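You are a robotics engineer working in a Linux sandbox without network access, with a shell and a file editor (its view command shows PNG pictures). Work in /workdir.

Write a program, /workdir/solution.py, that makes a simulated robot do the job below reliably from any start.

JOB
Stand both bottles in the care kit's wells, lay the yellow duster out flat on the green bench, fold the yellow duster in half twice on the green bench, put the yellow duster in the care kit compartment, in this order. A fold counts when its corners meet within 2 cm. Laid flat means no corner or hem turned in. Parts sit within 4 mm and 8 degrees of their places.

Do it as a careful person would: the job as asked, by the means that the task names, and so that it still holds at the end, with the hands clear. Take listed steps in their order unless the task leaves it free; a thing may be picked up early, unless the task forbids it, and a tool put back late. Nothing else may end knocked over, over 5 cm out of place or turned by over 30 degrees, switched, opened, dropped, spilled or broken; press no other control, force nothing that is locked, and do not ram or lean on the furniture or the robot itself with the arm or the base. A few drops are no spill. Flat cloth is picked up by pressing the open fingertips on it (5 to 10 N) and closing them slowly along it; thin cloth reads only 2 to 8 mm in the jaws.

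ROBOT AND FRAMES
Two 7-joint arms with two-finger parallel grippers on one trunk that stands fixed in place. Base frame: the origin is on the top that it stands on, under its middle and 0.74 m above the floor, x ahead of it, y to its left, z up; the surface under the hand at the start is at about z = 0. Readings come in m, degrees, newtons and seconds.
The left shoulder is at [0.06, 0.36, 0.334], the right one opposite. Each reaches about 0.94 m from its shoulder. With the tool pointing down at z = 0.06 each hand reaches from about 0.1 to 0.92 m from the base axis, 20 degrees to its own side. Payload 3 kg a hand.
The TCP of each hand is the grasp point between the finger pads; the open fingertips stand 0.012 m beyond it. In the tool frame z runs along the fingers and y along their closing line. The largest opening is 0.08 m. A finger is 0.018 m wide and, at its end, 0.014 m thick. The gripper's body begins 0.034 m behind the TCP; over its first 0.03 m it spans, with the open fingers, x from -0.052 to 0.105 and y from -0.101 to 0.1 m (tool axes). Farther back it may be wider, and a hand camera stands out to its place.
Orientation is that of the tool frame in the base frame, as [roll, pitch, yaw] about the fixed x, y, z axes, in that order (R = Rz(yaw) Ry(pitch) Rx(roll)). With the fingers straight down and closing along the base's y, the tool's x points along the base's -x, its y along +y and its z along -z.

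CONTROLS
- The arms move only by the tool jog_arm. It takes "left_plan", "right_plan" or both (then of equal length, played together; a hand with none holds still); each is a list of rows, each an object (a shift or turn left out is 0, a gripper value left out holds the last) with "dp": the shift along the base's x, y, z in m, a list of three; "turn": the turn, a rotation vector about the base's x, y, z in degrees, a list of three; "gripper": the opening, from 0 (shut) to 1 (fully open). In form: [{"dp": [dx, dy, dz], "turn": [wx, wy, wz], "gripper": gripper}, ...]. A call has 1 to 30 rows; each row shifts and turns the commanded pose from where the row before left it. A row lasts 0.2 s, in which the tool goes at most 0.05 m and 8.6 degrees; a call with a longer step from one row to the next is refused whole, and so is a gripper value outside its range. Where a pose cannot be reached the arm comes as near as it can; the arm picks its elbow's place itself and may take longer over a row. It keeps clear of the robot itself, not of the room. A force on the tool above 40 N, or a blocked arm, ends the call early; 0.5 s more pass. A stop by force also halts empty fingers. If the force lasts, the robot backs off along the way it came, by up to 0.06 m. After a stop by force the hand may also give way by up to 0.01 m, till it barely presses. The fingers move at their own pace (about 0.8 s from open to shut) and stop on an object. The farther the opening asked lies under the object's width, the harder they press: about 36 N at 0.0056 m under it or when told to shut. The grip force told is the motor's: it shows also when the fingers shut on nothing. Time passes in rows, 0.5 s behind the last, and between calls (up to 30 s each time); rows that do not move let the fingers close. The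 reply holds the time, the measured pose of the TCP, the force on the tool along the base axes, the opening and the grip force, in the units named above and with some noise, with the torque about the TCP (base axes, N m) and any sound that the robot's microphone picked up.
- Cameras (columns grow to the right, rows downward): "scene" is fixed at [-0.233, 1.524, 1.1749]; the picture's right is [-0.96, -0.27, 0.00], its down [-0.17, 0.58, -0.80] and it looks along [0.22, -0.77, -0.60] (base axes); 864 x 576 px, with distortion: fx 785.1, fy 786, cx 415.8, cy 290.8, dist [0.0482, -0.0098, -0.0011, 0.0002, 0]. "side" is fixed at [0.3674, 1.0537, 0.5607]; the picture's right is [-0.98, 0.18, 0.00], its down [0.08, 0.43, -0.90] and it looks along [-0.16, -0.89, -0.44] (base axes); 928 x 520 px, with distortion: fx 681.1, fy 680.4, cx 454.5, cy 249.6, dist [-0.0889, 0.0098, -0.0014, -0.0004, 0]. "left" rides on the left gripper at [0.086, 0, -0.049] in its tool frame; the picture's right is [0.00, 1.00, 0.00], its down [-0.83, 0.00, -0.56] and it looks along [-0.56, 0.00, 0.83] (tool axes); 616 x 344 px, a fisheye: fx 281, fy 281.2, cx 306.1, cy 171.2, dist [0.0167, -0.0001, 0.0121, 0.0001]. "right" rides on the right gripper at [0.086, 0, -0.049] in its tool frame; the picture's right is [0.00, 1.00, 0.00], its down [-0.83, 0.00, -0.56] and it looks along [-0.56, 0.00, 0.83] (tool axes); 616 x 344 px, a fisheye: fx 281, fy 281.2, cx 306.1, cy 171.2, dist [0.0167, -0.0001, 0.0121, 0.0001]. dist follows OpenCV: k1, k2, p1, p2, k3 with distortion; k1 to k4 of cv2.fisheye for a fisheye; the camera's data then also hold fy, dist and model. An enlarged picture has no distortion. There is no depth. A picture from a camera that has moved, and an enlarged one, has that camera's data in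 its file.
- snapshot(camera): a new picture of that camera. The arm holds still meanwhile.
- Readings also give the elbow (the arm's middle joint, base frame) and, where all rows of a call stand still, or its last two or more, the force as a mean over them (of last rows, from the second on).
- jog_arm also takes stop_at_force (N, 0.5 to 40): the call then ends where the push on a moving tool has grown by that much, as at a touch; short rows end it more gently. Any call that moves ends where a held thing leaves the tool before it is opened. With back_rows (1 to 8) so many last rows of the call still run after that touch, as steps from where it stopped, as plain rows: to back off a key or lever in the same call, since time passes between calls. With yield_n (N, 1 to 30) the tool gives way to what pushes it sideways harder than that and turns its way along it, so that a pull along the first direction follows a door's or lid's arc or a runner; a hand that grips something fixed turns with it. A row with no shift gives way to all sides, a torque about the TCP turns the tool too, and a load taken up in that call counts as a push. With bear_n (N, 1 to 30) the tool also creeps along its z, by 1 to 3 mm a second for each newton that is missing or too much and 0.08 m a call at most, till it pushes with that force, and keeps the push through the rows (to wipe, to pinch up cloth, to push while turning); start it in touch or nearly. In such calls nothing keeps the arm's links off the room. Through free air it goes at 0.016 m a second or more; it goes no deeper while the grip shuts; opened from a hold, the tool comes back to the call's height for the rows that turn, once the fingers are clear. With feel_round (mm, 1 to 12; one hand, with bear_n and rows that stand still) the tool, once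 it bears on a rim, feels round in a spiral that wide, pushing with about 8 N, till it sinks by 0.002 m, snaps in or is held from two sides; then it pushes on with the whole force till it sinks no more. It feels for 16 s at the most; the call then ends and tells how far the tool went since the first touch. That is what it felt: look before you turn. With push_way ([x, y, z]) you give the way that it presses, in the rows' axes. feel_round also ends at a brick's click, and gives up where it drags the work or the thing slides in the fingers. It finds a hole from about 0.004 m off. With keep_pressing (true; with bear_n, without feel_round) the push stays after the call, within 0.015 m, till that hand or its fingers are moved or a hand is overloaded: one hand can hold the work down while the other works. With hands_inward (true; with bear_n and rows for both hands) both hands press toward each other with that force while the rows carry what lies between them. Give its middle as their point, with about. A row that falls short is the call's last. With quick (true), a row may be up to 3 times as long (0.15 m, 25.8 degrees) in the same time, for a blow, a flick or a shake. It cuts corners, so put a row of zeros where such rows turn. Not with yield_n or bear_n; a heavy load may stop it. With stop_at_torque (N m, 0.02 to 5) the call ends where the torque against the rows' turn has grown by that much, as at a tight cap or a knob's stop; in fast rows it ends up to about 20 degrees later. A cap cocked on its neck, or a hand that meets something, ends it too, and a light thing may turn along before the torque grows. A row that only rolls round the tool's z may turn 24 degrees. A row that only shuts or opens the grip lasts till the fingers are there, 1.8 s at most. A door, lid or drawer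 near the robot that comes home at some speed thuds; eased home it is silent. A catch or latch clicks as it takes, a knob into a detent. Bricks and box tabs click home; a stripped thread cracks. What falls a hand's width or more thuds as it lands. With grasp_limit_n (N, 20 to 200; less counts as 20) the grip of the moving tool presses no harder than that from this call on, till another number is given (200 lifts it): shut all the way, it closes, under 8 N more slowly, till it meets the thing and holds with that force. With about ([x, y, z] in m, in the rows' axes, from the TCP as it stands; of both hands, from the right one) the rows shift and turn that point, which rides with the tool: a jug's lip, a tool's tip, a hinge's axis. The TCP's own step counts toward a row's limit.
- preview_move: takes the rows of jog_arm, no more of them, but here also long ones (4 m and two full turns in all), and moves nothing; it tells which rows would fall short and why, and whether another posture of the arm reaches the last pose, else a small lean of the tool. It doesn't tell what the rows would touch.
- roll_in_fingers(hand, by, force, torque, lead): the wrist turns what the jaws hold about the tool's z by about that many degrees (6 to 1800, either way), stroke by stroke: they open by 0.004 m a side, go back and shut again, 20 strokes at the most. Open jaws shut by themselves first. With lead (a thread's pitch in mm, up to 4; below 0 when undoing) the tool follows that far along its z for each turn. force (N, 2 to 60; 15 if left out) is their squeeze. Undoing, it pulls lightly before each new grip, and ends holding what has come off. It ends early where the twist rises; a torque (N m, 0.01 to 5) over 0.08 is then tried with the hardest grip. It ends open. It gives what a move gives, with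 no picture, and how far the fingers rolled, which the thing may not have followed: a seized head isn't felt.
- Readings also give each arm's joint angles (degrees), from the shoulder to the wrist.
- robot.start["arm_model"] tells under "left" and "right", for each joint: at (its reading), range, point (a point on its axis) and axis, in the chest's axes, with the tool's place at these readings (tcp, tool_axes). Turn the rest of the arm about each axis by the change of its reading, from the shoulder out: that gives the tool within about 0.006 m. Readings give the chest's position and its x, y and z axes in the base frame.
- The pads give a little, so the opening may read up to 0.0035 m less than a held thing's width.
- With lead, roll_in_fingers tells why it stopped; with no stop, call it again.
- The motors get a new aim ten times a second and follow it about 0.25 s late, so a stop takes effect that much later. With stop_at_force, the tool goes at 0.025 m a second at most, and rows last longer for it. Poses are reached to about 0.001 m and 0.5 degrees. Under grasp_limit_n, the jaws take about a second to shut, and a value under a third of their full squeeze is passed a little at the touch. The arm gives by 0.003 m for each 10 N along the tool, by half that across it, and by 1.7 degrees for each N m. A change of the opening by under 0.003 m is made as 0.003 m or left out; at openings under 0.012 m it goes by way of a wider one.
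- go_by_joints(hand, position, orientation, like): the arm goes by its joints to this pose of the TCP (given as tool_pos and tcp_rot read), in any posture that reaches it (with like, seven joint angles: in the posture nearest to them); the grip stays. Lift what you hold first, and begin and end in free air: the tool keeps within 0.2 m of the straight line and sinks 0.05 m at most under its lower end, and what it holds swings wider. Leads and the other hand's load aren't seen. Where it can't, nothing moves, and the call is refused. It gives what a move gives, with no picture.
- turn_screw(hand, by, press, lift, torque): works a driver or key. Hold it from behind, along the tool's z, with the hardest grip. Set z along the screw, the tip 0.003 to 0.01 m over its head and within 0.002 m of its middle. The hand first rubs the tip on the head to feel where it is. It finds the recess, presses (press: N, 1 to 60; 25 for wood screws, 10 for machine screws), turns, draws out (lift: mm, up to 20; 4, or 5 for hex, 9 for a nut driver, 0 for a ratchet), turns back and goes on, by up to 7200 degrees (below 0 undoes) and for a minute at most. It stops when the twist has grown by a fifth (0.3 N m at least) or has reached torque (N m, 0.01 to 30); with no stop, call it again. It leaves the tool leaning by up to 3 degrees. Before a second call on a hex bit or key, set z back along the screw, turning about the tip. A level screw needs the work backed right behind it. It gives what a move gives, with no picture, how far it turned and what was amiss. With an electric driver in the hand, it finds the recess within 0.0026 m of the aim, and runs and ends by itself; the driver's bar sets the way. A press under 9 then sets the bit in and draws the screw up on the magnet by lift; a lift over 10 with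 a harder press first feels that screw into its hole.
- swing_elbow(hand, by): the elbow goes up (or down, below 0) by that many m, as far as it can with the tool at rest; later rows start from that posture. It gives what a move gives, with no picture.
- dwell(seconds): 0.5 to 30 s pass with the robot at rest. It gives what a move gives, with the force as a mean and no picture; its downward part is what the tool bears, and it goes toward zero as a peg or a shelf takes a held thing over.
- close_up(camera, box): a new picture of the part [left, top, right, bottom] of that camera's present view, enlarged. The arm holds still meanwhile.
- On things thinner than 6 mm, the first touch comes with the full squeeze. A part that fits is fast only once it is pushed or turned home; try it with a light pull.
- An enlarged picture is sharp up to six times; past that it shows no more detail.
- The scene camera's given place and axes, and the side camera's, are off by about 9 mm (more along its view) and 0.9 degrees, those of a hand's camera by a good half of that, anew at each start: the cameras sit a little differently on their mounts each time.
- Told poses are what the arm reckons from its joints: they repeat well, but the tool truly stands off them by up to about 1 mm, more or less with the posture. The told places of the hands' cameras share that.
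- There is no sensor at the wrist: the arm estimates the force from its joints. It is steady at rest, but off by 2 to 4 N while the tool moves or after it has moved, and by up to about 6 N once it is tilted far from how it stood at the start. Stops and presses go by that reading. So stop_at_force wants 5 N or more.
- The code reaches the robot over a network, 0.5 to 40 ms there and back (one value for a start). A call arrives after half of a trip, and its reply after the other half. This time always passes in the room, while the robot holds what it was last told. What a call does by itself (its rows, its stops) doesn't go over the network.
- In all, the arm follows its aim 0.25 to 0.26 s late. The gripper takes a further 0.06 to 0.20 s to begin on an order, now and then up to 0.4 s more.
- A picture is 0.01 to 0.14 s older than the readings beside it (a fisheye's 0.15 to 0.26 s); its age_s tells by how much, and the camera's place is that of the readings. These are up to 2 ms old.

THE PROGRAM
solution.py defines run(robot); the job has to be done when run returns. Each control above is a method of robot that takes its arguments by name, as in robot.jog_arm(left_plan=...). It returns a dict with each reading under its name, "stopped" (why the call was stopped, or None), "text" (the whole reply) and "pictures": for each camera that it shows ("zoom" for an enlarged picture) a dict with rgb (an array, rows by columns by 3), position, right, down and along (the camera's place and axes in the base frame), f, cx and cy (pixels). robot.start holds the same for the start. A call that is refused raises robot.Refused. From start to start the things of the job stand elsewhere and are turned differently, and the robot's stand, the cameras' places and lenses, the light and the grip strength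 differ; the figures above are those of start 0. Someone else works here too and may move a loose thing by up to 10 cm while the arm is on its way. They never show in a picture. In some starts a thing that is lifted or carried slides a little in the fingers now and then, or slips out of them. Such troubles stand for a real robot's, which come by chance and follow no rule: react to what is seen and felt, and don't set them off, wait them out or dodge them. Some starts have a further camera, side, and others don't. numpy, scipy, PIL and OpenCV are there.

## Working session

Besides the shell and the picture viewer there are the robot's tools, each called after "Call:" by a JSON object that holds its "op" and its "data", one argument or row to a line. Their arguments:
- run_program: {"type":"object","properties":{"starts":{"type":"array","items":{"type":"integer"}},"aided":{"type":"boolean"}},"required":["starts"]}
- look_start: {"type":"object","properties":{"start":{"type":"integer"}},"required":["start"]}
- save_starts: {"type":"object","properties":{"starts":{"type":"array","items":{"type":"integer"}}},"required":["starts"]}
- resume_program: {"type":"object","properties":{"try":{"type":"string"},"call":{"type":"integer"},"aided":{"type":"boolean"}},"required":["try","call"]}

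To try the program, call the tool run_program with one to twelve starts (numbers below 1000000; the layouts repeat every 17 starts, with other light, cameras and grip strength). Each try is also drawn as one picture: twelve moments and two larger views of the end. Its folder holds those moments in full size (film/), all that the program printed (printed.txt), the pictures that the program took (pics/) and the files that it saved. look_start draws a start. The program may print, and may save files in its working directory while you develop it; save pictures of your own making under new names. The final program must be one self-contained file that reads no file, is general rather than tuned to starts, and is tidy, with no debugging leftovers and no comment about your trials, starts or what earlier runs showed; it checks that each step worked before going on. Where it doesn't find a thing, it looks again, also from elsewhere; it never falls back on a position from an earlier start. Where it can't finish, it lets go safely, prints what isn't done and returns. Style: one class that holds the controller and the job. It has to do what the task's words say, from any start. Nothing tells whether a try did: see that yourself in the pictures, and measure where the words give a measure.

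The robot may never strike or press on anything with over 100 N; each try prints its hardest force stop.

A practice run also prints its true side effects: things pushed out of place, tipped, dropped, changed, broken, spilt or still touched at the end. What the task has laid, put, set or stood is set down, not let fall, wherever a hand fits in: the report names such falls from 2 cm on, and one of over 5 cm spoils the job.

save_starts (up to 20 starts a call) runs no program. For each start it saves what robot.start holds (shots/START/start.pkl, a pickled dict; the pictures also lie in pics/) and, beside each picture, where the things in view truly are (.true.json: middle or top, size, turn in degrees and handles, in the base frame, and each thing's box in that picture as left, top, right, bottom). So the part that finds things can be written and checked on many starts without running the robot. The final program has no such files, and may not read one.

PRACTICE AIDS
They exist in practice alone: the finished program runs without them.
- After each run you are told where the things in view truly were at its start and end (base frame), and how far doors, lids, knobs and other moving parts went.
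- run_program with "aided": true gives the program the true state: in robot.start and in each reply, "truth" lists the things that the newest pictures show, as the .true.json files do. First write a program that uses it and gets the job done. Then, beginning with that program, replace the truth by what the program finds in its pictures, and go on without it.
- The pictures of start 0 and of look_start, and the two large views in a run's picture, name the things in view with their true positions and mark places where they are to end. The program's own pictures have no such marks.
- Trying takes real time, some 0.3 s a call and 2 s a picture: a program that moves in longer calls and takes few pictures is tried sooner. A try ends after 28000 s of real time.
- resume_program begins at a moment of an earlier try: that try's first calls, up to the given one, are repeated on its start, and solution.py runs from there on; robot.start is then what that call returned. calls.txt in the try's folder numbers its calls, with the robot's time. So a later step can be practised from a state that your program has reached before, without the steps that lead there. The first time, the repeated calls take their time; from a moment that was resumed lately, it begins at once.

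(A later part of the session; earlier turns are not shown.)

```bash
cd /workdir && cat src/30_seeing* src/40_bottles*
```

```text
    # ------------------------------------------------------------------ seeing

    def picture(self, hand, target=None, width=360):
        """An enlarged view, so many pixels of the hand's camera wide, around a point if one is given."""
        camera = self.robot.start['pictures'][hand]
        size = np.array(camera['rgb'].shape[1::-1])
        middle = size * [0.5, 0.39]
        if target is not None:
            pose = self.measured(hand)
            rotation = rotation_of(pose)
            middle = pixels_of(dict(camera, place=pose[:3] + rotation.apply(CAMERA_MOUNT),
                                    axes=rotation.apply(CAMERA_AXES).T), target)
        middle = np.clip(middle, [width / 2, 40], size - [width / 2, 40])
        half = np.minimum(width / 2, np.minimum(middle, size - middle))
        box = [int(value) for value in (*(middle - half), *(middle + half))]
        view = self.robot.close_up(camera=hand, box=box)['pictures']['zoom']
        view = self.placed(dict(view, hand=hand), self.camera_error[hand])
        self.add_colours(view)
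        self.hide_fingers(view)
        return view

    @staticmethod
    def placed(view, error):
        """The view with its camera's place and axes corrected by the mounting error."""
        axes = np.array([view['right'], view['down'], view['along']], float).T
        return dict(view, place=np.array(view['position']) + axes @ error[:3],
                    axes=axes @ Rotation.from_rotvec(error[3:]).as_matrix())

    def add_colours(self, view):
        """Adds log redness, blueness and brightness, each measured against the green bench."""
        red, green, blue = np.moveaxis(np.log(blurred(view['rgb'], 0.8) + 4), 2, 0)
        colours = np.dstack([red - green, blue - green, green])
        lit = colours[::3, ::3].reshape(-1, 3)
        lit = lit[(lit[:, 2] > np.log(35)) & (lit[:, 1] < 0.05)]
        known = self.bench_colour.get(view['hand'])
        limit = np.percentile(lit[:, 0], 5) + 0.12 if known is None else known[0] + 0.12
        bench = lit[lit[:, 0] < limit]
        if known is None or len(bench) > 3000:
            self.bench_colour[view['hand']] = np.median(bench, axis=0)
        view['red'], view['blue'], view['light'] = np.moveaxis(colours - self.bench_colour[view['hand']], 2, 0)
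        view['bench'] = (view['red'] < 0.14) & (np.abs(view['blue']) < 0.17) & (view['light'] > -1.2)
        view['yellow'] = (view['blue'] < -0.33) & (view['red'] > 0.15)
        smooth = blurred(view['rgb'], 0.8) / np.exp(self.bench_colour[view['hand']][2])
        view['smooth'] = np.dstack([smooth, np.ones(smooth.shape[:2])]).astype(np.float32)

    def hide_fingers(self, view):
        """Marks the part of a view that the hand's own fingers may cover."""
        pose = self.measured(view['hand'])
        half = self.state[view['hand'] + '_opening'] / 2
        hidden = np.zeros(view['bench'].shape, np.uint8)
        for side in (-1, 1):
            corners = grid([-0.012, 0.012], side * (half + np.array([-0.002, 0.018])), [-0.04, 0.014])
            corners[:, 1] += side * 0.012 * (corners[:, 2] < 0) * (np.abs(corners[:, 1]) > half + 0.01)
            pixels = pixels_of(view, pose[:3] + rotation_of(pose).apply(corners))
            cv2.fillConvexPoly(hidden, cv2.convexHull(np.clip(pixels, -5000, 5000).astype(np.int32)), 1)
        view['hidden'] = hidden > 0
        view['smooth'][view['hidden'], 3] = 0

    def calibrate(self, views):
        """Finds how the hand cameras truly sit, so that the bench's grain agrees between views."""
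        patch, search = 36, 12
        grains = []
        for view in views:
            grain = top_view(view, blurred(view['light'], 0.8), MAP_ORIGIN, MAP_SHAPE, MAP_CELL)
            bench = top_view(view, view['bench'], MAP_ORIGIN, MAP_SHAPE, MAP_CELL) > 0.99
            bench = cv2.erode(bench.astype(np.uint8), disc(4)).astype(np.float32)
            grain = (grain - blurred(grain * bench, 3.5) / np.maximum(blurred(bench, 3.5), 1e-3)) * bench
            grains.append((np.clip(grain, -0.04, 0.04), cv2.blur(bench, (patch, patch), anchor=(0, 0)) > 0.85))
        matches = []
        for a, b in itertools.combinations(range(len(views)), 2):
            pairs = []
            for row, column in np.argwhere((grains[a][1] & grains[b][1])[::14, ::14]) * 14:
                around = grains[b][0][max(row - search, 0):row + patch + search,
                                      max(column - search, 0):column + patch + search]
                if around.shape != (patch + 2 * search,) * 2:
                    continue
                scores = cv2.matchTemplate(around, grains[a][0][row:row + patch, column:column + patch],
                                           cv2.TM_CCOEFF_NORMED)
                peak = peak_of(scores)
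                if peak is not None and scores.max() > 0.33:
                    middle = np.array([row, column]) + (patch - 1) / 2
                    pairs.append([middle, middle + peak - search])
            if len(pairs) > 3:
                points = np.pad(MAP_ORIGIN + MAP_CELL * np.array(pairs), ((0, 0), (0, 0), (0, 1)))
                matches.append([(views[i], pixels_of(views[i], points[:, k])) for k, i in enumerate((a, b))])
        spread = np.tile([0.003] * 3 + [0.005] * 3, 2)

        def misfit(scaled):
            error = dict(zip(HANDS, (scaled * spread).reshape(2, 6)))
            gaps = [np.subtract(*(on_level(self.placed(view, error[view['hand']]), pixels, 0.0)
                                  for view, pixels in match)).ravel() for match in matches]
            return np.concatenate([*gaps, scaled * 0.001])

        scaled = np.zeros(12)
        for tolerance in (0.004, 0.001):
            scaled = least_squares(misfit, scaled, loss='cauchy', f_scale=tolerance, diff_step=1e-3).x
        self.camera_error = dict(zip(HANDS, (scaled * spread).reshape(2, 6)))
        return [self.placed(view, self.camera_error[view['hand']]) for view in views]

    def kit_outline(self, cell):
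        """The kit and a margin around it, as a polygon on the map in cells of this size."""
        outline = self.on_kit(SQUARE * (KIT_HALF + 0.02))
        return np.rint((outline - MAP_ORIGIN) / cell)[:, ::-1].astype(np.int32)

    def map_bench(self, views):
        """Adds the bench that these views show to the map of free room."""
        for view in views:
            seen = top_view(view, view['bench'], MAP_ORIGIN, MAP_SHAPE, MAP_CELL) > 0.5
            self.free |= cv2.morphologyEx(seen.astype(np.uint8), cv2.MORPH_OPEN, disc(3))
        for place, _ in self.bottles.values():
            cv2.circle(self.free, np.rint((place - MAP_ORIGIN) / MAP_CELL)[::-1].astype(int).tolist(), 25, 1, -1)
        self.free |= cv2.dilate(max((self.cloth_mask(view, MAP_CELL) for view in views), key=np.sum), disc(3))
        _, parts, stats, _ = cv2.connectedComponentsWithStats(self.free)
        bench = parts == 1 + np.argmax(stats[1:, cv2.CC_STAT_AREA])
        self.walls = (MAP_ORIGIN[0] + MAP_CELL * np.flatnonzero(bench.sum(axis=1) > 40)[-1] - 0.008,
                      MAP_ORIGIN[1] + MAP_CELL * np.flatnonzero(bench.sum(axis=0) > 40)[0] + 0.008)
        free = (bench & ~self.overhang).astype(np.uint8)
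        if self.kit is not None:
            cv2.fillPoly(free, [self.kit_outline(MAP_CELL)], 1)
        free = cv2.morphologyEx(free, cv2.MORPH_CLOSE, disc(4))
        self.room = cv2.distanceTransform(free, cv2.DIST_L2, 5) * MAP_CELL

    def map_overhangs(self, views):
        """Marks the brush's red handle, which juts out over bench that is seen to be free."""
        votes = sum(top_view(view, view['red'] > 0.66, MAP_ORIGIN, MAP_SHAPE, MAP_CELL, HANDLE_HEIGHT) for view in views)
        votes[:round((self.walls[0] - 0.13 - MAP_ORIGIN[0]) / MAP_CELL)] = 0
        self.overhang = cv2.dilate((votes > 2.5).astype(np.uint8), disc(2)) > 0

    def cloth_mask(self, view, cell):
        """The duster's silhouette on the map, in cells of this size."""
        shape = np.rint(np.array(MAP_SHAPE) * MAP_CELL / cell).astype(int)
        yellow = top_view(view, view['yellow'], MAP_ORIGIN, shape, cell, 0.002) > 0.5
        bench = top_view(view, view['bench'], MAP_ORIGIN, shape, cell, 0.002) > 0.5
        if self.kit is not None:
            bench = cv2.fillPoly(bench.astype(np.uint8), [self.kit_outline(cell)], 1)
        count, parts, stats, _ = cv2.connectedComponentsWithStats(yellow.astype(np.uint8))
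        mask = np.zeros(shape, np.uint8)
        for part in 1 + np.argsort(-stats[1:, cv2.CC_STAT_AREA])[:min(count - 1, 4)]:
            piece = (parts == part).astype(np.uint8)
            rim = cv2.dilate(piece, disc(round(0.01 / cell))) > cv2.dilate(piece, disc(round(0.004 / cell)))
            if piece.sum() * cell ** 2 > 0.004 and bench[rim].mean() > 0.4:
                outlines, _ = cv2.findContours(piece, cv2.RETR_EXTERNAL, cv2.CHAIN_APPROX_NONE)
                return cv2.drawContours(mask, outlines, -1, 1, -1)
        return mask

    def find_kit(self, views):
        """The kit's (x, y, yaw) from its red floor and its outline, or None."""
        floor = np.max([top_view(view, (view['red'] > 0.66) & (view['blue'] > -0.02), MAP_ORIGIN, MAP_SHAPE,
                                 MAP_CELL, KIT_FLOOR) for view in views], axis=0) > 0.5
        floor = cv2.morphologyEx(floor.astype(np.uint8), cv2.MORPH_OPEN, disc(17))
        outlines, _ = cv2.findContours(floor, cv2.RETR_EXTERNAL, cv2.CHAIN_APPROX_NONE)
        if not outlines:
            return None
        middle, size, angle = cv2.minAreaRect(max(outlines, key=cv2.contourArea))
        if not all(0.16 < side * MAP_CELL < 0.23 for side in size):
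            return None
        middle = MAP_ORIGIN + MAP_CELL * np.array(middle[::-1])
        block = grid(np.linspace(0.115, 0.155, 4), np.linspace(-0.09, 0.09, 12))

        def wood(yaw):
            points = raised(middle + turned(block, yaw), KIT_TOP)
            return sum(sampled(view, ((view['red'] > 0.28) & (view['light'] < 0.3)).astype(np.float32), points).sum()
                       for view in views)

        yaw = max(-angle + np.arange(0, 360, 90), key=wood)
        views = sorted(views, key=lambda view: np.linalg.norm(view['place'][:2] - middle))[:4]
        return self.fit_kit(views, [*(middle - turned(COMPARTMENT_MIDDLE, yaw)), wrapped(yaw)], 0.003)[0]

    @staticmethod
    def fit_kit(views, start, step):
        """Moves the kit's model onto the edges in these views."""
        ring = np.array([heading(angle) for angle in range(0, 360, 15)])
        outlines = []
        for view in views:
            camera = turned(view['place'][:2] - start[:2], -start[2])
            points = [raised(bottle['well'] + ring * (bottle['radius'] + 0.001), KIT_TOP) for bottle in BOTTLES.values()]
            normals = [ring, ring]
            for normal in np.array([[1, 0], [0, 1], [-1, 0], [0, -1]]):
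                line = (normal + np.outer(np.linspace(-0.9, 0.9, 16), across(normal))) * KIT_HALF
                points.append(raised(line, KIT_TOP if camera @ normal < np.abs(normal) @ KIT_HALF else 0.0))
                normals.append(np.tile(normal, (16, 1)))
            outlines.append((np.concatenate(points), raised(turned(np.concatenate(normals), start[2]), 0.0)))

        def score(candidates, gap):
            total = 0
            for view, (points, normals) in zip(views, outlines):
                places = np.array([kit[:2] + turned(points[:, :2], kit[2]) for kit in candidates])
                total = total + edge_strength(view, raised(places, points[:, 2]), normals, gap)
            return total / len(views)

        return climbed(score, start, (step, step, step * 400))

    @staticmethod
    def bottle_likeness(view, bottle, places, floor):
        """How well (0 to 1) the colours in a view fit this bottle standing at each place."""
        neutral = (view['red'] > 0.05) & (view['red'] < 0.45) & (view['blue'] > -0.12) & ~view['hidden']
        toward = view['place'][:2] - places
        toward /= np.linalg.norm(toward, axis=1, keepdims=True) + 1e-9

        def mean_of(image, radius, z, angles):
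            points = np.stack([places + radius * turned(toward, angle) for angle in angles], axis=1)
            return sampled(view, image.astype(np.float32), raised(points, floor + z)).mean(axis=1)

        cap = (0.006, bottle['height'] - 0.002, range(0, 360, 60))
        shoulder = (0.7 * bottle['radius'] + 0.3 * CAP_RADIUS, bottle['height'] - CAP_HEIGHT - 0.7 * SHOULDER_HEIGHT,
                    range(-75, 76, 30))
        likeness = mean_of(neutral, *cap) * mean_of(neutral if bottle['white'] else view['yellow'], *shoulder)
        cap_light = mean_of(view['light'], *cap)
        if not bottle['white']:
            return likeness * (cap_light < 0.4)
        return (likeness * mean_of(view['light'] > 0.15, *shoulder)
                * np.clip((mean_of(view['light'], *shoulder) - cap_light) / 0.4, 0, 1))

    def find_bottle(self, views, name, near=None, floor=0.0):
        """Where this bottle stands, or None; near limits the search to the reach of a nudge."""
        bottle = BOTTLES[name]
        if near is None:
            places = grid(np.arange(0.1, self.walls[0], 0.003), np.arange(self.walls[1], 0.15, 0.003))
        else:
            places = near + grid(*[np.arange(-0.13, 0.13, 0.002)] * 2)
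        likeness = np.array([self.bottle_likeness(view, bottle, places, floor) for view in views])
        best = np.argmax(likeness.sum(axis=0))
        witnesses = [view for view, like in zip(views, likeness[:, best]) if like > 0.5]
        if len(witnesses) < min(2, len(views)):
            return None
        return self.fit_bottle(witnesses, bottle, places[best], floor)[0]

    @staticmethod
    def fit_bottle(views, bottle, start, floor):
        """Moves a standing bottle's model onto the edges in these views."""
        outlines = []
        top, radius = bottle['height'], bottle['radius']
        for view in views:
            toward = view['place'][:2] - start
            points, normals = [], []
            for size, low, high in ((radius, 0.03, top - CAP_HEIGHT - SHOULDER_HEIGHT), (CAP_RADIUS, top - CAP_HEIGHT, top)):
                tangent = np.degrees(np.arccos(min(size / np.linalg.norm(toward), 1)))
                for side, z in itertools.product((-1, 1), np.linspace(low, high, 10)):
                    normals.append(heading(bearing(toward) + side * tangent))
                    points.append([*(size * normals[-1]), floor + z])
            for size, z, facing in ((CAP_RADIUS, top - 0.0005, 180), (CAP_RADIUS, top - CAP_HEIGHT, 0),
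                                    (radius, bottle['label'][1], 0)):
                for angle in np.linspace(-70, 70, 14):
                    normals.append(heading(bearing(toward) + facing + angle))
                    points.append([*(size * normals[-1]), floor + z])
            outlines.append((np.array(points), raised(normals, 0.0)))

        def score(candidates, gap):
            return np.mean([edge_strength(view, raised(candidates, 0.0)[:, None] + points, normals, gap)
                            for view, (points, normals) in zip(views, outlines)], axis=0)

        return climbed(score, start, (0.0015, 0.0015))

    def survey(self):
        """Looks over the bench from several poses with both hands, calibrates, and finds the things."""
        views = []
        for x, y, z, yaw, pitch, roll in ((0.42, 0.33, 0.4, 0, 15, 0), (0.45, 0.22, 0.33, -65, 25, 0),
                                          (0.4, 0.36, 0.3, 35, 5, 0), (0.44, 0.2, 0.36, 0, 18, 12)):
            self.move({hand: pose_of((x, side * y), z, side * yaw, pitch, side * roll) for hand, side in SIDE.items()},
                      {'rows': 1})
            views += [self.picture(hand) for hand in HANDS]
        views = self.calibrate(views)
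        self.map_bench(views)
        self.map_overhangs(views)
        self.kit = self.find_kit(views)
        for name in BOTTLES:
            place = self.find_bottle(views, name)
            if place is not None:
                self.bottles[name] = (place, 0.0)
        self.map_bench(views)

    def look_at(self, hand, target, distance=0.3, yaw=None, width=300):
        """Takes a picture of a point from about that far, from a pose that is free and close by."""
        options = grid(np.arange(-180, 181, 15), [5, 15, 26, 36, 46], [-20, 0, 20], [distance, distance * 1.12])
        poses = np.column_stack([np.zeros((len(options), 3)), options[:, :3], np.full(len(options), FULL_OPENING)])
        sight = np.array([-np.sin(np.radians(28)), 0, np.cos(np.radians(28))])
        poses[:, :3] = target - rotation_of(poses).apply(CAMERA_MOUNT + options[:, 3:] * sight)
        aside = {OTHER[hand]: self.resting(OTHER[hand])}
        cost = (np.abs(poses[:, 3] - (self.aim[hand][3] if yaw is None else yaw)) / (90 if yaw is None else 30)
                + np.hypot(poses[:, 4] - 26, poses[:, 5]) / 20 + options[:, 3] / distance
                + 300 * np.maximum(0.012 - self.pair_margins({hand: poses, **aside}), 0))
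        self.travel({hand: poses[np.argmin(cost)]})
        return self.picture(hand, target, width)

    def check_kit(self):
        """Looks at the kit again, since it may have been moved."""
        view = self.look_at(RIGHT, raised(self.kit[:2], KIT_TOP), 0.4, None, 340)
        kit = self.find_kit([view])
        log('RES kit again', None if kit is None else kit - self.kit, self.fit_kit([view], self.kit, 0.002))

    # ------------------------------------------------------------------ bottles

    def plan_bottle(self, name):
        """The hand, and its poses at the bottle's cap and in the well, for carrying it upright."""
        bottle, (place, floor) = BOTTLES[name], self.bottles[name]
        well, grip = self.on_kit(bottle['well']), bottle['height'] - 0.004
        others, self.bottles = self.bottles, {key: spot for key, spot in self.bottles.items() if key != name}
        yaws, plans = np.arange(-180.0, 181.0, 10.0), []
        for hand, pitch in itertools.product(HANDS, range(-40, 65, 10)):
            picks = np.array([pose_of(place, floor + grip, yaw, pitch, opening=0.06) for yaw in yaws])
            drops = np.array([pose_of(well, KIT_FLOOR + grip, yaw, pitch, opening=0.04) for yaw in yaws])
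            lacks = [np.maximum(0.011 - np.min([self.margins(hand, stage) for stage in (
                poses, changed(poses, z=poses[0, 2] + 0.04), drawn_back(poses, 0.05))], axis=0), 0)
                for poses in (picks, drops)]
            cost = (300 * np.add.outer(*lacks) + np.abs(np.subtract.outer(yaws, yaws)) / 150
                    + np.abs(yaws - self.aim[hand][3])[:, None] / 200 + abs(pitch) / (40 if pitch > 0 else 25)
                    + (1.5 if hand == LEFT else 0))
            pick, drop = np.unravel_index(np.argmin(cost), cost.shape)
            plans.append((cost.min(), hand, picks[pick], drops[drop]))
        self.bottles = others
        return min(plans, key=lambda plan: plan[0])[1:]

    def take_bottle(self, name):
        """Grips the bottle by its cap. Returns the hand and its pose in the well, or None."""
        hand, pick, drop = self.plan_bottle(name)
        if not self.travel({hand: changed(drawn_back(pick, 0.05), opening=FULL_OPENING)}):
            return None
        place, floor = self.bottles.pop(name)
        seen = self.find_bottle([self.picture(hand, pick[:3] - [0, 0, 0.03], 260)], name, place, floor)
        if seen is None:
            return None
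        if np.linalg.norm(seen - place) > 0.015:
            self.bottles[name] = (seen, floor)
            return None
        pick = changed(pick, xy=seen)
        if self.move({hand: drawn_back(pick, 0.035)}, {hand: pick, 'step': 0.02}, {'rows': 1}):
            self.move({hand: changed(pick, opening=0.03)}, {hand: changed(pick, opening=0.0)}, {'rows': 1})
        if self.holds_cap(hand):
            return hand, drop
        self.let_go(hand, 0.06)
        return None

    def holds_cap(self, hand):
        return abs(self.state[hand + '_opening'] - 2 * CAP_RADIUS) < 0.005 and self.aim[hand][6] == 0

    def let_go(self, hand, opening):
        """Opens the jaws where they are and draws the hand back."""
        self.load.pop(hand, None)
        pose = changed(self.aim[hand], opening=opening)
        self.move({hand: pose}, {hand: drawn_back(pose, 0.05), 'step': 0.025}, {'rows': 1})

    def set_in_well(self, hand, name, drop):
        """Carries the held bottle low to its well and eases it in."""
        bottle, seated = BOTTLES[name], drop[2]
        self.load[hand] = np.array([[0, 0, -depth, bottle['radius']]
                                    for depth in (0.03, 0.055, bottle['height'] - bottle['radius'] - 0.006)])
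        over = changed(drop, z=seated + KIT_TOP - KIT_FLOOR + 0.008, opening=0.0)
        aside = changed(over, xy=over[:2] + (0.035 + 0.0004 * max(over[4], 0)) * heading(over[3]))
        if self.margins(hand, aside)[0] < 0:
            aside = over
        if not self.carry(hand, aside):
            raise Trouble('the ' + name + ' did not get to its well')
        view = self.picture(hand, raised(over[:2], KIT_TOP), 320)
        self.kit, score = self.fit_kit([view], self.kit, 0.001)
        log('kit', self.kit, score, 'aside', aside[:2] - over[:2])
        over = changed(over, xy=self.on_kit(bottle['well']))
        self.move({hand: over}, {'rows': 1})
        self.move({hand: changed(over, z=seated - 0.002)}, step=0.005, stop_at_force=6)
        log('RES first', name, self.aim[hand][2] - seated, over)
        if self.aim[hand][2] > seated + 0.012:
            self.move({hand: self.aim[hand], 'rows': 2}, bear_n=10, feel_round=4, push_way=[0, 0, -1])
            log('RES felt', name, self.aim[hand][2] - seated, self.aim[hand][:2] - over[:2])

    def look_for_bottle(self, name, near):
        """Looks for a bottle from above where it last was, then from elsewhere."""
        views = []
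        for target, yaw in ((near, None), (near, 60), (self.kit[:2], 0), ((0.42, -0.15), 0)):
            views.append(self.look_at(RIGHT, raised(target, 0.05), 0.33, yaw, 360))
            place = self.find_bottle(views[-2:], name, near if len(views) < 3 else None)
            if place is not None:
                self.bottles[name] = (place, 0.0)
                return
        raise Trouble('the ' + name + ' is not to be seen standing')

    def stow_bottle(self, name):
        """Stands a bottle in its well, and sees that it stands there."""
        bottle, last = BOTTLES[name], np.array([0.45, -0.3])
        for _ in range(6):
            if name not in self.bottles:
                self.look_for_bottle(name, last)
            last = self.bottles[name][0]
            held = self.take_bottle(name)
            if not held:
                continue
            hand, drop = held
            try:
                self.set_in_well(hand, name, drop)
            except Trouble:
                if self.holds_cap(hand):
                    raise
            last = self.aim[hand][:2]
            self.let_go(hand, 0.04)
            well = self.on_kit(bottle['well'])
            if np.linalg.norm(last - well) < 0.02:
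                view = self.picture(hand, raised(well, 0.07), 260)
                place = self.find_bottle([view], name, well, KIT_FLOOR)
                log('RES check', name, None if place is None else place - well)
                if place is not None and np.linalg.norm(place - well) < 0.007:
                    self.bottles[name] = (well, KIT_FLOOR)
                    return
        raise Trouble('the ' + name + ' is not in its well')
```

```bash
cd /workdir && sed -n 60,135p src/20_motion.py; cat src/50_duster.py src/60_cloth.py
```

```text
                track = [{hand: self.aim[hand] for hand in hands}] + track[done + 1:]
                if len(track) > 1:
                    track.insert(1, {hand: (track[0][hand] + track[1][hand]) / 2 for hand in hands})
        return True

    @staticmethod
    def rows_along(poses):
        """The rows of a plan that leads from each pose to the next."""
        return [{'dp': (after - before)[:3].tolist(),
                 'turn': (rotation_of(after) * rotation_of(before).inv()).as_rotvec(degrees=True).tolist(),
                 'gripper': float(np.clip(after[6] / FULL_OPENING, 0, 1))} for before, after in zip(poses, poses[1:])]

    def play(self, track, options):
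        """One call of jog_arm along a track of poses."""
        plans = {hand + '_plan': self.rows_along([stop[hand] for stop in track]) for hand in track[0]}
        self.state = self.robot.jog_arm(**plans, **options)
        arrived = not self.state['stopped']
        for hand, goal in track[-1].items():
            self.aim[hand] = goal
            off = self.measured(hand) - goal
            if 'bear_n' not in options:
                arrived = arrived and np.linalg.norm(off[:3]) < 0.012 and np.linalg.norm(off[3:6]) < 5
        for hand, goal in track[-1].items():
            if not arrived or 'bear_n' in options:
                self.aim[hand] = self.measured(hand)
        return arrived

    def margins(self, hand, poses):
        """How far (m) each pose is from the arm's limits and from touching the room; below 0 is bad."""
        poses = np.atleast_2d(poses)
        balls, slack, _ = arm_balls(hand, poses)
        if hand in self.load:
            balls = np.concatenate([balls, self.load[hand] + np.pad(poses[:, None, :3], ((0, 0), (0, 0), (0, 1)))], axis=1)
        return np.minimum(slack, self.clearance(hand, balls))

    def clearance(self, hand, balls):
        """How far each set of an arm's balls is from the robot's trunk, the walls and the things on the bench."""
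        x, y, z, radius = np.moveaxis(balls, 2, 0)
        gaps = [ball_gap(balls[:, :14], MAST_BALLS), (z - radius)[:, 2:].min(axis=1) + 0.006]
        for owner in HANDS:
            gaps.append(ball_gap(balls[:, :14 if owner == hand else 20], BASE_BALLS + [*shoulder_of(owner), 0]))
        if self.room is not None:
            front, right = self.walls
            gaps.append((np.minimum(front - x - np.where(z > 0.2, 0.025, 0.0), y - right) - radius).min(axis=1))
            cells = np.clip(np.rint((balls[..., :2] - MAP_ORIGIN) / MAP_CELL).astype(int), 0, np.array(MAP_SHAPE) - 1)
            above = np.maximum(z - CLUTTER_HEIGHT, 0)
            gaps.append((np.hypot(self.room[cells[..., 0], cells[..., 1]], above) - radius).min(axis=1))
        if self.kit is not None:
            local = np.abs(turned(balls[..., :2] - self.kit[:2], -self.kit[2]))
            outside = np.linalg.norm(np.maximum(local - KIT_HALF, 0), axis=-1)
            clear = np.hypot(outside, np.maximum(z - KIT_TOP, 0)) - radius
            inside = np.abs(turned(balls[:, :2, :2] - self.on_kit(COMPARTMENT_MIDDLE), -self.kit[2]))
            clear[:, :2] = np.maximum(clear[:, :2], (COMPARTMENT_HALF - inside).min(axis=-1) - radius[:, :2])
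            gaps.append(clear.min(axis=1) + 0.004)
        for name, (place, floor) in self.bottles.items():
            outside = np.maximum(np.linalg.norm(balls[..., :2] - place, axis=-1) - BOTTLES[name]['radius'], 0)
            gaps.append((np.hypot(outside, np.maximum(z - floor - BOTTLES[name]['height'], 0)) - radius).min(axis=1))
        return np.min(gaps, axis=0)

    def pair_margins(self, poses):
        """The margins of both arms at {hand: poses}, which includes the gap between them."""
        poses = {hand: np.atleast_2d(poses.get(hand, self.aim[hand])) for hand in HANDS}
        gap = ball_gap(*(arm_balls(hand, poses[hand])[0] for hand in HANDS)) - 0.005
        return np.minimum(gap, np.minimum(*(self.margins(hand, poses[hand]) for hand in HANDS)))

    def feasible(self, legs):
        """Whether the arms reach these legs without touching anything."""
        return self.pair_margins({hand: [leg.get(hand, self.resting(hand)) for leg in legs] for hand in HANDS}).min() > -0.002

    def on_kit(self, local):
        return self.kit[:2] + turned(local, self.kit[2])

    def carry(self, hand, goal):
        """Takes a loaded hand to the goal: up to the goal's height, and across past everything."""
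        first = changed(self.aim[hand], z=max(self.aim[hand][2], goal[2]))
        middle = (first + goal) / 2

    # ------------------------------------------------------------------ seeing the duster

    def see_duster(self):
        """The duster's outline as seen from above; looks again, also from elsewhere, if it isn't seen whole."""
        targets = [self.duster_place, self.duster_place, (0.38, 0.3), (0.38, -0.1), self.kit[:2], (0.3, 0.1)]
        for attempt in range(8):
            target = np.array(targets[attempt % len(targets)])
            hand = LEFT if target[1] > -0.08 else RIGHT
            view = self.look_at(hand, raised(target, 0.0), 0.46 + 0.03 * min(attempt, 2), 0, 310 + 16 * min(attempt, 2))
            mask = self.cloth_mask(view, 0.001)
            if not mask.any():
                continue
            outline = max(cv2.findContours(mask, cv2.RETR_EXTERNAL, cv2.CHAIN_APPROX_NONE)[0], key=len)
            outline = MAP_ORIGIN + 0.001 * outline[:, 0, ::-1]
            self.duster_place = middle = (outline.min(axis=0) + outline.max(axis=0)) / 2
            beyond = outline + 0.006 * (outline - middle) / np.linalg.norm(outline - middle, axis=1, keepdims=True)
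            if sampled(view, view['smooth'], raised(beyond, 0.0))[:, 3].min() > 0.5:
                self.map_bench([view])
                self.duster = self.described(view, outline)
                return self.duster
            targets.insert(attempt + 1, middle)
        raise Trouble('the duster is not to be seen')

    @staticmethod
    def described(view, outline):
        """Area, middle and convex corners of an outline, which runs anticlockwise with points 2 mm apart."""
        area = cv2.contourArea(outline.astype(np.float32), True)
        outline = outline if area > 0 else outline[::-1]
        outline = np.mean([np.roll(outline, shift, axis=0) for shift in (-1, 0, 1)], axis=0)
        length = np.cumsum(np.linalg.norm(outline - np.roll(outline, 1, axis=0), axis=1))
        steps = np.arange(0, length[-1], 0.002)
        outline = np.column_stack([np.interp(steps, length, column, period=length[-1]) for column in outline.T])
        count = len(outline)
        before, after = (np.roll(outline, shift, axis=0) - outline for shift in (8, -8))
        angles = (np.degrees(np.arctan2(*before.T[::-1]) - np.arctan2(*after.T[::-1]))) % 360
        corners = []
        for index in np.flatnonzero((angles < 135) & (angles <= np.min(
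                [np.roll(angles, shift) for shift in range(-7, 8)], axis=0))):
            lines, runs = [], []
            for way in (1, -1):
                points = outline[(index + way * np.arange(3, count // 2)) % count]
                run = 8
                while run < min(len(points), 160):
                    off = (points[:run] - points[0]) @ across(unit(points[run] - points[0]))
                    bend = unit(points[run] - points[run - 5]) @ unit(points[run - 5] - points[max(run - 25, 0)])
                    if np.abs(off).max() > 0.002 + 0.00008 * run or bend < 0.8:
                        break
                    run += 1
                near = points[:int(np.clip(run - 3, 6, 25))]
                direction = np.linalg.svd(near - near.mean(axis=0))[2][0]
                lines.append((near.mean(axis=0), direction * np.sign(direction @ (near[-1] - near[0]))))
                runs.append(points[max(run - 3, 0)])
            (first, along), (second, back) = lines
            angle = (bearing(back) - bearing(along)) % 360
            point = outline[index]
            if 30 < angle < 150:
                point = first + along * ((second - first) @ across(back)) / (along @ across(back))
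            blunt = np.linalg.norm(outline - point, axis=1).min()
            corners.append(dict(tip=outline[index], point=point if blunt < 0.012 else outline[index], blunt=blunt,
                                angle=angle, sides=(along, back), ends=runs,
                                inward=unit(unit(before[index]) + unit(after[index]))))
        shading = np.linalg.norm(blurred(view['smooth'][..., :3], 0.5) - blurred(view['smooth'][..., :3], 2.5), axis=2)
        view['shading'] = (shading / np.linalg.norm(view['smooth'][..., :3], axis=2).clip(0.05)).astype(np.float32)
        for corner in corners:
            patch = corner['point'] + grid(*[np.arange(0.007, 0.06, 0.001)] * 2) @ np.array(corner['sides'])
            corner['rough'] = np.percentile(sampled(view, view['shading'], raised(patch, 0.002)), 97)
            corner['runs'] = [np.linalg.norm(end - corner['point']) for end in corner['ends']]
        frame = cv2.boxPoints(cv2.minAreaRect(outline.astype(np.float32))).astype(float)
        frame = frame if cv2.contourArea(frame.astype(np.float32), True) > 0 else frame[::-1]
        size = np.sort(np.linalg.norm(frame[:2] - frame[1:3], axis=1))
        quad = []
        for point, before, after in zip(frame, np.roll(frame, 1, axis=0), np.roll(frame, -1, axis=0)):
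            sides = unit(np.array([before, after]) - point)
            local = (outline - point) @ sides.T
            bands = [local[(np.abs(local[:, 1 - axis] - 0.035) < 0.02) & (local[:, axis] < 0.04), axis] for axis in (0, 1)]
            quad.append(point + np.array([np.median(band) if len(band) else 0.04 for band in bands]) @ sides)
        missing = np.linalg.norm(outline[:, None] - quad, axis=2).min(axis=0)
        return dict(outline=outline, missing=missing, quad=np.array(quad), area=abs(area) / DUSTER ** 2, corners=corners, view=view, frame=frame, size=size,
                    fill=abs(area) / size.prod(), middle=frame.mean(axis=0))

    @staticmethod
    def shading_at(duster, points):
        return sampled(duster['view'], duster['view']['shading'], raised(points, 0.002))

    # ------------------------------------------------------------------ handling the duster

    def off_kit(self, points):
        """How far points on the bench are from the kit."""
        return np.linalg.norm(np.maximum(np.abs(turned(points - self.kit[:2], -self.kit[2])) - KIT_HALF, 0), axis=-1)

    def ground_room(self, points):
        """How far points on the bench are from anything that stands on it."""
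        cells = np.clip(np.rint((points - MAP_ORIGIN) / MAP_CELL).astype(int), 0, np.array(MAP_SHAPE) - 1)
        return np.minimum(self.room[cells[..., 0], cells[..., 1]], self.off_kit(points))

    def place_for(self, size, wish):
        """The middle of a free patch of bench of this size (along x and y), as little beside the wished one as can be."""
        middles = grid([wish[0]], np.arange(-0.1, 0.3, 0.01))
        patch = grid(*(np.linspace(-length / 2, length / 2, 12) for length in size))
        room = self.ground_room(middles[:, None] + patch).min(axis=1)
        return middles[np.argmin(np.linalg.norm(middles - wish, axis=1) + 5 * np.maximum(0.06 - room, 0))]

    def touch_height(self, pose):
        """The TCP's height when the fingertips touch the bare bench, or the kit's floor."""
        inside = np.all(np.abs(turned(pose[:2] - self.kit[:2], -self.kit[2])) < KIT_HALF)
        return 0.012 * np.cos(np.radians(pose[4])) + 0.007 * abs(np.sin(np.radians(pose[4]))) + KIT_FLOOR * inside

    def above(self, poses, height):
        """These poses with the fingertips at a height over the ground."""
        return {hand: changed(pose, z=self.touch_height(pose) + height) for hand, pose in poses.items()}

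    def holds_cloth(self, hand):
        return self.aim[hand][6] < 0.01 and self.state[hand + '_opening'] > 0.0008

    def press(self, poses, clear, depth):
        """Lowers each hand from a clear height till it meets the cloth, and presses it in by depth."""
        self.move(self.above(poses, clear))
        near, floor = self.above(poses, min(clear, 0.008)), self.above(poses, 0.0003)
        for hand in poses:
            self.move({hand: near[hand], 'step': 0.005}, {hand: floor[hand], 'step': 0.002}, stop_at_force=7)
        log('touch', {h: round(self.measured(h)[2] - self.touch_height(poses[h]), 4) for h in poses})
        pressed = {hand: changed(pose, z=max(self.measured(hand)[2] - depth, pose[2])) for hand, pose in floor.items()}
        self.move(pressed)
        return pressed

    def work_jaws(self, poses, inward, openings):
        """Takes pressed jaws through openings; the finger on the inward side, if there is one, stays in place."""
        self.move(*({hand: changed(pose, pose[:2] + np.multiply(inward, (pose[6] - opening) / 2), opening=opening)
                     for hand, pose in poses.items() for opening in [openings[hand][stage]]}
                    for stage in range(len(next(iter(openings.values()))))), {'rows': 2})

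    def pinch(self, poses, clear, inward=(0.0, 0.0), readings=None, depth=0.0025):
        """Presses the open fingertips on the cloth and closes them. Returns whether all hands then hold cloth.

        A hand whose jaws read outside their range of readings wipes its pleat out and tries a wider or narrower one.
        """
        hands, readings = list(poses), dict(zip(poses, readings or [ANY_LAYERS] * 2))
        for attempt in range(3):
            pressed = self.press(poses, clear, depth)
            self.pinch_width.update({hand: pose[6] for hand, pose in poses.items()})
            openings = {hand: [*np.linspace(pose[6], 0.013, 4), 0.0] for hand, pose in poses.items()}
            self.work_jaws(pressed, inward, {hand: stages[1:] for hand, stages in openings.items()})
            for _ in range(3):
                self.move({hand: changed(self.aim[hand], z=self.aim[hand][2] + 0.002, opening=0.0) for hand in poses
                           if self.state['stopped'] or self.state[hand + '_finger_force'] < 12}, {'rows': 3})
            log('RES pinch', attempt, {h: (self.state[h + '_opening'], self.state[h + '_finger_force'], poses[h][[0, 1, 3, 4, 6]]) for h in poses})
            lack = {hand: np.sign(np.clip(reading, *readings[hand]) - reading)
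                    for hand in poses for reading in [self.state[hand + '_opening']]}
            poses = {hand: changed(pose, opening=min(pose[6] + 0.007 * lack[hand], FULL_OPENING))
                     for hand, pose in poses.items() if lack[hand]}
            if attempt == 2 or not poses:
                break
            self.work_jaws({hand: pressed[hand] for hand in poses}, inward, {hand: openings[hand][-2::-1] for hand in poses})
            self.move(self.above({hand: self.aim[hand] for hand in poses}, clear))
        return all(map(self.holds_cloth, hands))

    def drop_cloth(self):
        """Lowers whatever cloth is held to the bench, opens the jaws and lifts the hands."""
        hands = [hand for hand in HANDS if self.aim[hand][6] == 0 or self.aim[hand][2] < 0.08]
        if hands:
            low, high = self.leaned({hand: [changed(self.aim[hand], z=z) for z in (0.024, TRAVEL_HEIGHT)] for hand in hands})
            self.move({hand: low[hand] for hand in hands if self.holds_cloth(hand) and self.aim[hand][2] > 0.04})
            opened = {hand: changed(self.aim[hand], opening=max(self.aim[hand][6], 0.04)) for hand in hands}
            self.move(opened, {'rows': 2}, {hand: changed(high[hand], opening=opened[hand][6]) for hand in hands})

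    @staticmethod
    def carry_tracks(poses, turn, path, apart):
        """Tracks that lift the cloth at these poses, turn it, and take the middle of the hands along a path."""
        centre = np.mean([pose[:2] for pose in poses], axis=0)
        top = path[0][2]
        stops = [(centre + (path[0][:2] - centre) * share, z, share, None)
                 for share, z in ((0, 0.014), (0, 0.1), (0.33, 0.7 * top), (0.66, top), (1, top))]
        stops += [(point[:2], point[2], 1, apart) for point in path[1:]]
        return [np.array([changed(pose, z=z, yaw=pose[3] + turn * share, xy=xy + turned(
            pose[:2] - centre if width is None else unit(pose[:2] - centre) * width / 2, turn * share))
            for xy, z, share, width in stops]) for pose in poses]

    @staticmethod
    def path_to(end, forward, stops):
        """The TCP's points at stops, each a distance short of the end and a height of the fingertips."""
        return [raised(end - forward * short, 0.012 + height) for short, height in stops]

    @staticmethod
    def glide(length, travel):
        """Stops on which cloth that hangs this long touches the bench on the move, and trails behind."""
        return [(travel, length + 0.05), (travel, length + 0.015), (travel - 0.09, length - 0.03), (0.33 * travel, 0.45 * length)]

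    def stretched(self, legs, widest):
        """Draws the hands apart till the cloth is taut. Returns the legs with the hands that far apart."""
        line = self.aim[LEFT][:2] - self.aim[RIGHT][:2]
        wider = unit(line) * np.clip((widest - np.linalg.norm(line)) / 2, 0.003, 0.06)
        self.move({hand: changed(self.aim[hand], xy=self.aim[hand][:2] + SIDE[hand] * wider) for hand in HANDS},
                  step=0.003, stop_at_force=6)
        apart = np.linalg.norm(self.aim[LEFT][:2] - self.aim[RIGHT][:2]) - 0.004
        log('RES stretch', round(np.linalg.norm(line), 3), round(apart, 3), self.state['left_wrist_force'], self.state['right_wrist_force'])
        return self.leaned({hand: [changed(leg[hand], xy=(leg[LEFT][:2] + leg[RIGHT][:2] + SIDE[hand] * apart * unit(line)) / 2)
                                   for leg in legs] for hand in HANDS})

    # ------------------------------------------------------------------ laying the duster flat

    @staticmethod
    def tip_spot(duster, tip):
        """A pinch across a tip of the outline: its pose, by how much its yaw may differ, and what the jaws may read."""
        outline = duster['outline']
        inward = unit(outline[np.linalg.norm(outline - tip, axis=1) < 0.05].mean(axis=0) - tip)
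        return pose_of(tip + 0.018 * inward, 0.014, bearing(inward), opening=0.05), 35, ANY_LAYERS

    def corner_spot(self, point, along, inward, readings=ANY_LAYERS):
        """A pinch in a corner, for carrying the hem that runs along from it."""
        return pose_of(point + (self.inset + PINCH / 2) * inward + (FINGER_HALF + 0.001) * along, 0.014,
                       bearing(inward) - 90, opening=PINCH), 0, readings

    def hang_out(self, spot):
        """Lifts the duster by one spot and trails it out along y, which brings a corner to its far end.

        Returns where the spot has come to lie, or None.
        """
        pose, play, _ = spot
        middle = self.place_for((0.16, 0.44), (0.4, 0.12))
        ends = [middle + 0.2 * forward for forward in np.array([[0, -1], [0, 1]])]
        paths = [self.path_to(end, unit(end - middle), self.glide(0.4, 0.5) + [(0.03, 0.05), (0, 0.012)]) for end in ends]
        ways = [(20 * np.maximum(0.1 - self.off_kit(path[0][:2]), 0), self.carry_tracks([pose], 0, path, None), [play])
                for path in paths]
        cost, index, legs = self.plan_tracks(ways)
        if cost > WORST_COST or not self.travel(legs[1]):
            return None
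        self.note('hang', legs[0], cost)
        if self.pinch(legs[0], 0.03) and self.move(*shut(legs[1:])):
            self.duster_place = middle
        self.drop_cloth()
        return ends[index]

    def spread(self, spots, inward, what):
        """Lifts the duster by two spots, stretches it between the hands and trails it out along x.

        For a hem, inward is the direction from it into the cloth. Returns whether it was tried.
        """
        poses, plays, readings = zip(*spots)
        line = poses[0][:2] - poses[1][:2]
        if inward is None:
            widest, ahead, stops = 0.39, 0.09, self.glide(0.2, 0.27) + [(0.02, 0.03), (0, 0.012)]
        else:
            widest, ahead = 0.285, 0.05 - self.inset
            stops = self.glide(DUSTER - PINCH - self.inset, 0.295 - self.inset)
            stops += [(-self.inset - 0.002, self.inset + 0.012), (0, 0.005)]
        apart = np.clip(widest, np.linalg.norm(line), np.linalg.norm(line) + 0.05)
        ways, courses = [], []
        for angle, side, shift in itertools.product((0, 180), (90, -90), (0, -0.035)):
            turn, forward = wrapped(angle + side - bearing(line)), heading(angle)
            if abs(turn) < 120 and (inward is None or turned(inward, turn) @ forward < 0):
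                middle = self.place_for((0.24, apart + 0.02), (0.39 + 0.01 * forward[0] + shift, 0.02))
                path = self.path_to(middle + ahead * forward, forward, stops)
                ways.append((abs(turn) / 90 - 30 * shift, self.carry_tracks(poses, turn, path, apart), plays))
                courses.append((middle, forward))
        cost, index, legs = self.plan_tracks(ways)
        log('  option', what, round(cost, 2), courses[index])
        if cost > WORST_COST or not self.travel(legs[1]):
            return False
        self.note(what, legs[0], cost)
        if self.pinch(legs[0], 0.012, readings=readings) and self.move(*shut(legs[1:5])):
            self.duster_place, forward = courses[index]
            legs = self.stretched(shut(legs[5:]), widest + 0.03)
            if self.move(*legs[:-1], {'rows': 1}, {**self.above(legs[-1], stops[-1][1]), 'step': 0.008}, step=0.035) and inward is not None:
                self.work_jaws(self.press(legs[-1], 0.005, 0.002), -forward,
                               {hand: np.linspace(0, self.pinch_width[hand] + 0.002, 4)[1:] for hand in HANDS})
        self.drop_cloth()
        return True

    def tug(self, duster, second):
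        """Presses the fingertips on the most pleated hem, or on the one opposite, and draws it outward.

        Returns whether it was tried.
        """
        hems = [np.roll(duster['quad'], -index, axis=0) for index in range(4)]
        depths = np.array([np.linalg.norm(hem[2:].mean(axis=0) - hem[:2].mean(axis=0)) for hem in hems])
        shares = grid(np.linspace(0.05, 0.95, 30), np.linspace(0.04, 0.4, 90))
        pleats = [np.mean(self.shading_at(duster, hem[0] + shares @ (hem[[1, 3]] - hem[0])) ** 2) for hem in hems]
        index = (np.argmax(pleats * np.exp(-depths / 0.006)) + 2 * second) % 4
        along = unit(hems[index][1] - hems[index][0])
        outward, way = -across(along), max(depths.max(), DUSTER) - depths[index] + 0.035
        tracks = [np.array([pose_of(corner + 0.04 * side * along + (gone - 0.008) * outward, 0.014, bearing(outward), opening=0.05)
                            for gone in (0, way)]) for corner, side in zip(hems[index], (1, -1))]
        cost, _, legs = self.plan_tracks([(0, tracks, [0, 0])], STEADY)
        log('  option tug', round(cost, 2), depths, np.array(pleats) * 1e4, way)
        if cost > 3 * WORST_COST or not self.travel(self.above(legs[0], 0.04)):
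            return False
        self.note('tug', legs[0], cost)
        pressed = self.press(legs[0], 0.01, 0.0012)
        self.move({hand: changed(pose, z=pressed[hand][2]) for hand, pose in legs[1].items()}, {'rows': 1}, step=0.015)
        self.drop_cloth()
        return True

    @staticmethod
    def merit(corner):
        """How much (up to 1) a corner of the outline looks like one of the duster's own, lying smooth."""
        return (1 - abs(corner['angle'] - 90) / 40 - corner['blunt'] / 0.012 - corner['rough'] / 0.08
                - max(0, 0.05 - min(corner['runs'])) / 0.05)

    def hem_options(self, duster):
        """(merit, two spots, direction into the cloth) of the hems by which the duster can be lifted."""
        options, outline = [], duster['outline']
        layers = ONE_LAYER if duster['area'] < 0.72 else ANY_LAYERS
        for corner, side in itertools.product(duster['corners'], (0, 1)):
            merit = self.merit(corner if duster['area'] > 0.72 else dict(corner, rough=corner['rough'] / 3, blunt=corner['blunt'] / 2))
            if merit < 0 or corner['runs'][side] < 0.1:
                continue
            along = unit(corner['ends'][side] - corner['point'])
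            inward = across(along) * (1, -1)[side]
            offsets = outline - corner['point']
            reach = np.where(np.abs(offsets @ inward) < 0.025 + 0.12 * offsets @ along, offsets @ along, 0)
            end, length = outline[np.argmax(reach)], reach.max()
            if not 0.22 < length < 0.335:
                continue
            spot = self.corner_spot(corner['point'], along, corner['sides'][1 - side], layers)
            mate = min(duster['corners'], key=lambda other: np.linalg.norm(other['point'] - end))
            if np.linalg.norm(mate['point'] - end) < 0.03 and self.merit(mate) > 0 and length > 0.27:
                options.append((1 + merit + self.merit(mate),
                                [spot, self.corner_spot(mate['point'], -along, mate['sides'][side], layers)], inward, 'corners'))
            else:
                options.append((merit - abs(length - 0.29) / 0.1, [spot, self.tip_spot(duster, end)], inward, 'hem'))
        if duster['area'] > 0.72:
            nearest = [outline[np.argmin(np.linalg.norm(outline - point, axis=1))] for point in duster['frame']]
            missing = np.linalg.norm(nearest - duster['frame'], axis=1)
            for one, other in ((0, 1), (1, 2), (2, 3), (3, 0)):
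                along = unit(duster['frame'][other] - duster['frame'][one])
                spots = [self.corner_spot(nearest[index], way * along, across(along)) for index, way in ((one, 1), (other, -1))]
                options.append((1.1 - (missing[one] + missing[other]) / 0.05, spots, across(along), 'frame'))
        return options

    def is_flat(self, duster):
        """Whether the outline is a full square with four sharp corners."""
        log('flat?', duster['size'], round(duster['fill'], 3), duster['missing'])
        return (duster['size'][0] > 0.28 and np.ptp(duster['size']) < 0.012 and duster['fill'] > 0.945
                and duster['missing'].max() < 0.008)

    def lay_flat(self):
        """Lifts the duster and trails it out, by ever better spots, till it lies flat.

        Hung by any spot it shows a corner, hung by that the opposite one, and spread by both a hem.
        """
        best, stalled, hangs, tugs, held = 0.0, 0, 0, 0, np.array([0.4, -0.5])
        for _ in range(60):
            duster = self.see_duster()
            if self.is_flat(duster):
                return duster
            if duster['area'] > 0.68 and duster['fill'] > 0.84 and duster['missing'].max() < 0.011 and tugs < 2:
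                tugs += 1
                if self.tug(duster, tugs == 2 and duster['area'] < best + 0.02):
                    best = duster['area']
                    continue
            tugs = 0
            self.inset = self.chance.choice([0.012, 0.028]); log('RES inset', self.inset)
            best, stalled = (duster['area'], 0) if duster['area'] > min(best + 0.04, 0.8) else (best, stalled + 1)
            outline = duster['outline'][::2]
            apart = np.linalg.norm(outline[:, None] - outline, axis=2)
            tips = [self.tip_spot(duster, outline[index]) for index in np.unravel_index(np.argmax(apart), apart.shape)]
            options = sorted(self.hem_options(duster), key=lambda option: self.chance.normal(-option[0], 0.1))[:4]
            if hangs and apart.max() > 0.365 - 0.02 * hangs:
                options.append((0, tips, None, 'tips'))
            if stalled < 3 and any(self.spread(*option[1:]) for option in options):
                hangs = 0
                continue
            tips.sort(key=lambda spot: -np.linalg.norm(spot[0][:2] - held))
            spots = [self.tip_spot(duster, point) for point in self.chance.choice(outline, 6)]
            ends = (self.hang_out(spot) for spot in (tips if hangs < 4 else []) + spots)
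            held = next((end for end in ends if end is not None), held)
            best, hangs = 0.0, hangs % 4 + 1
        raise Trouble('the duster does not lie flat')
```

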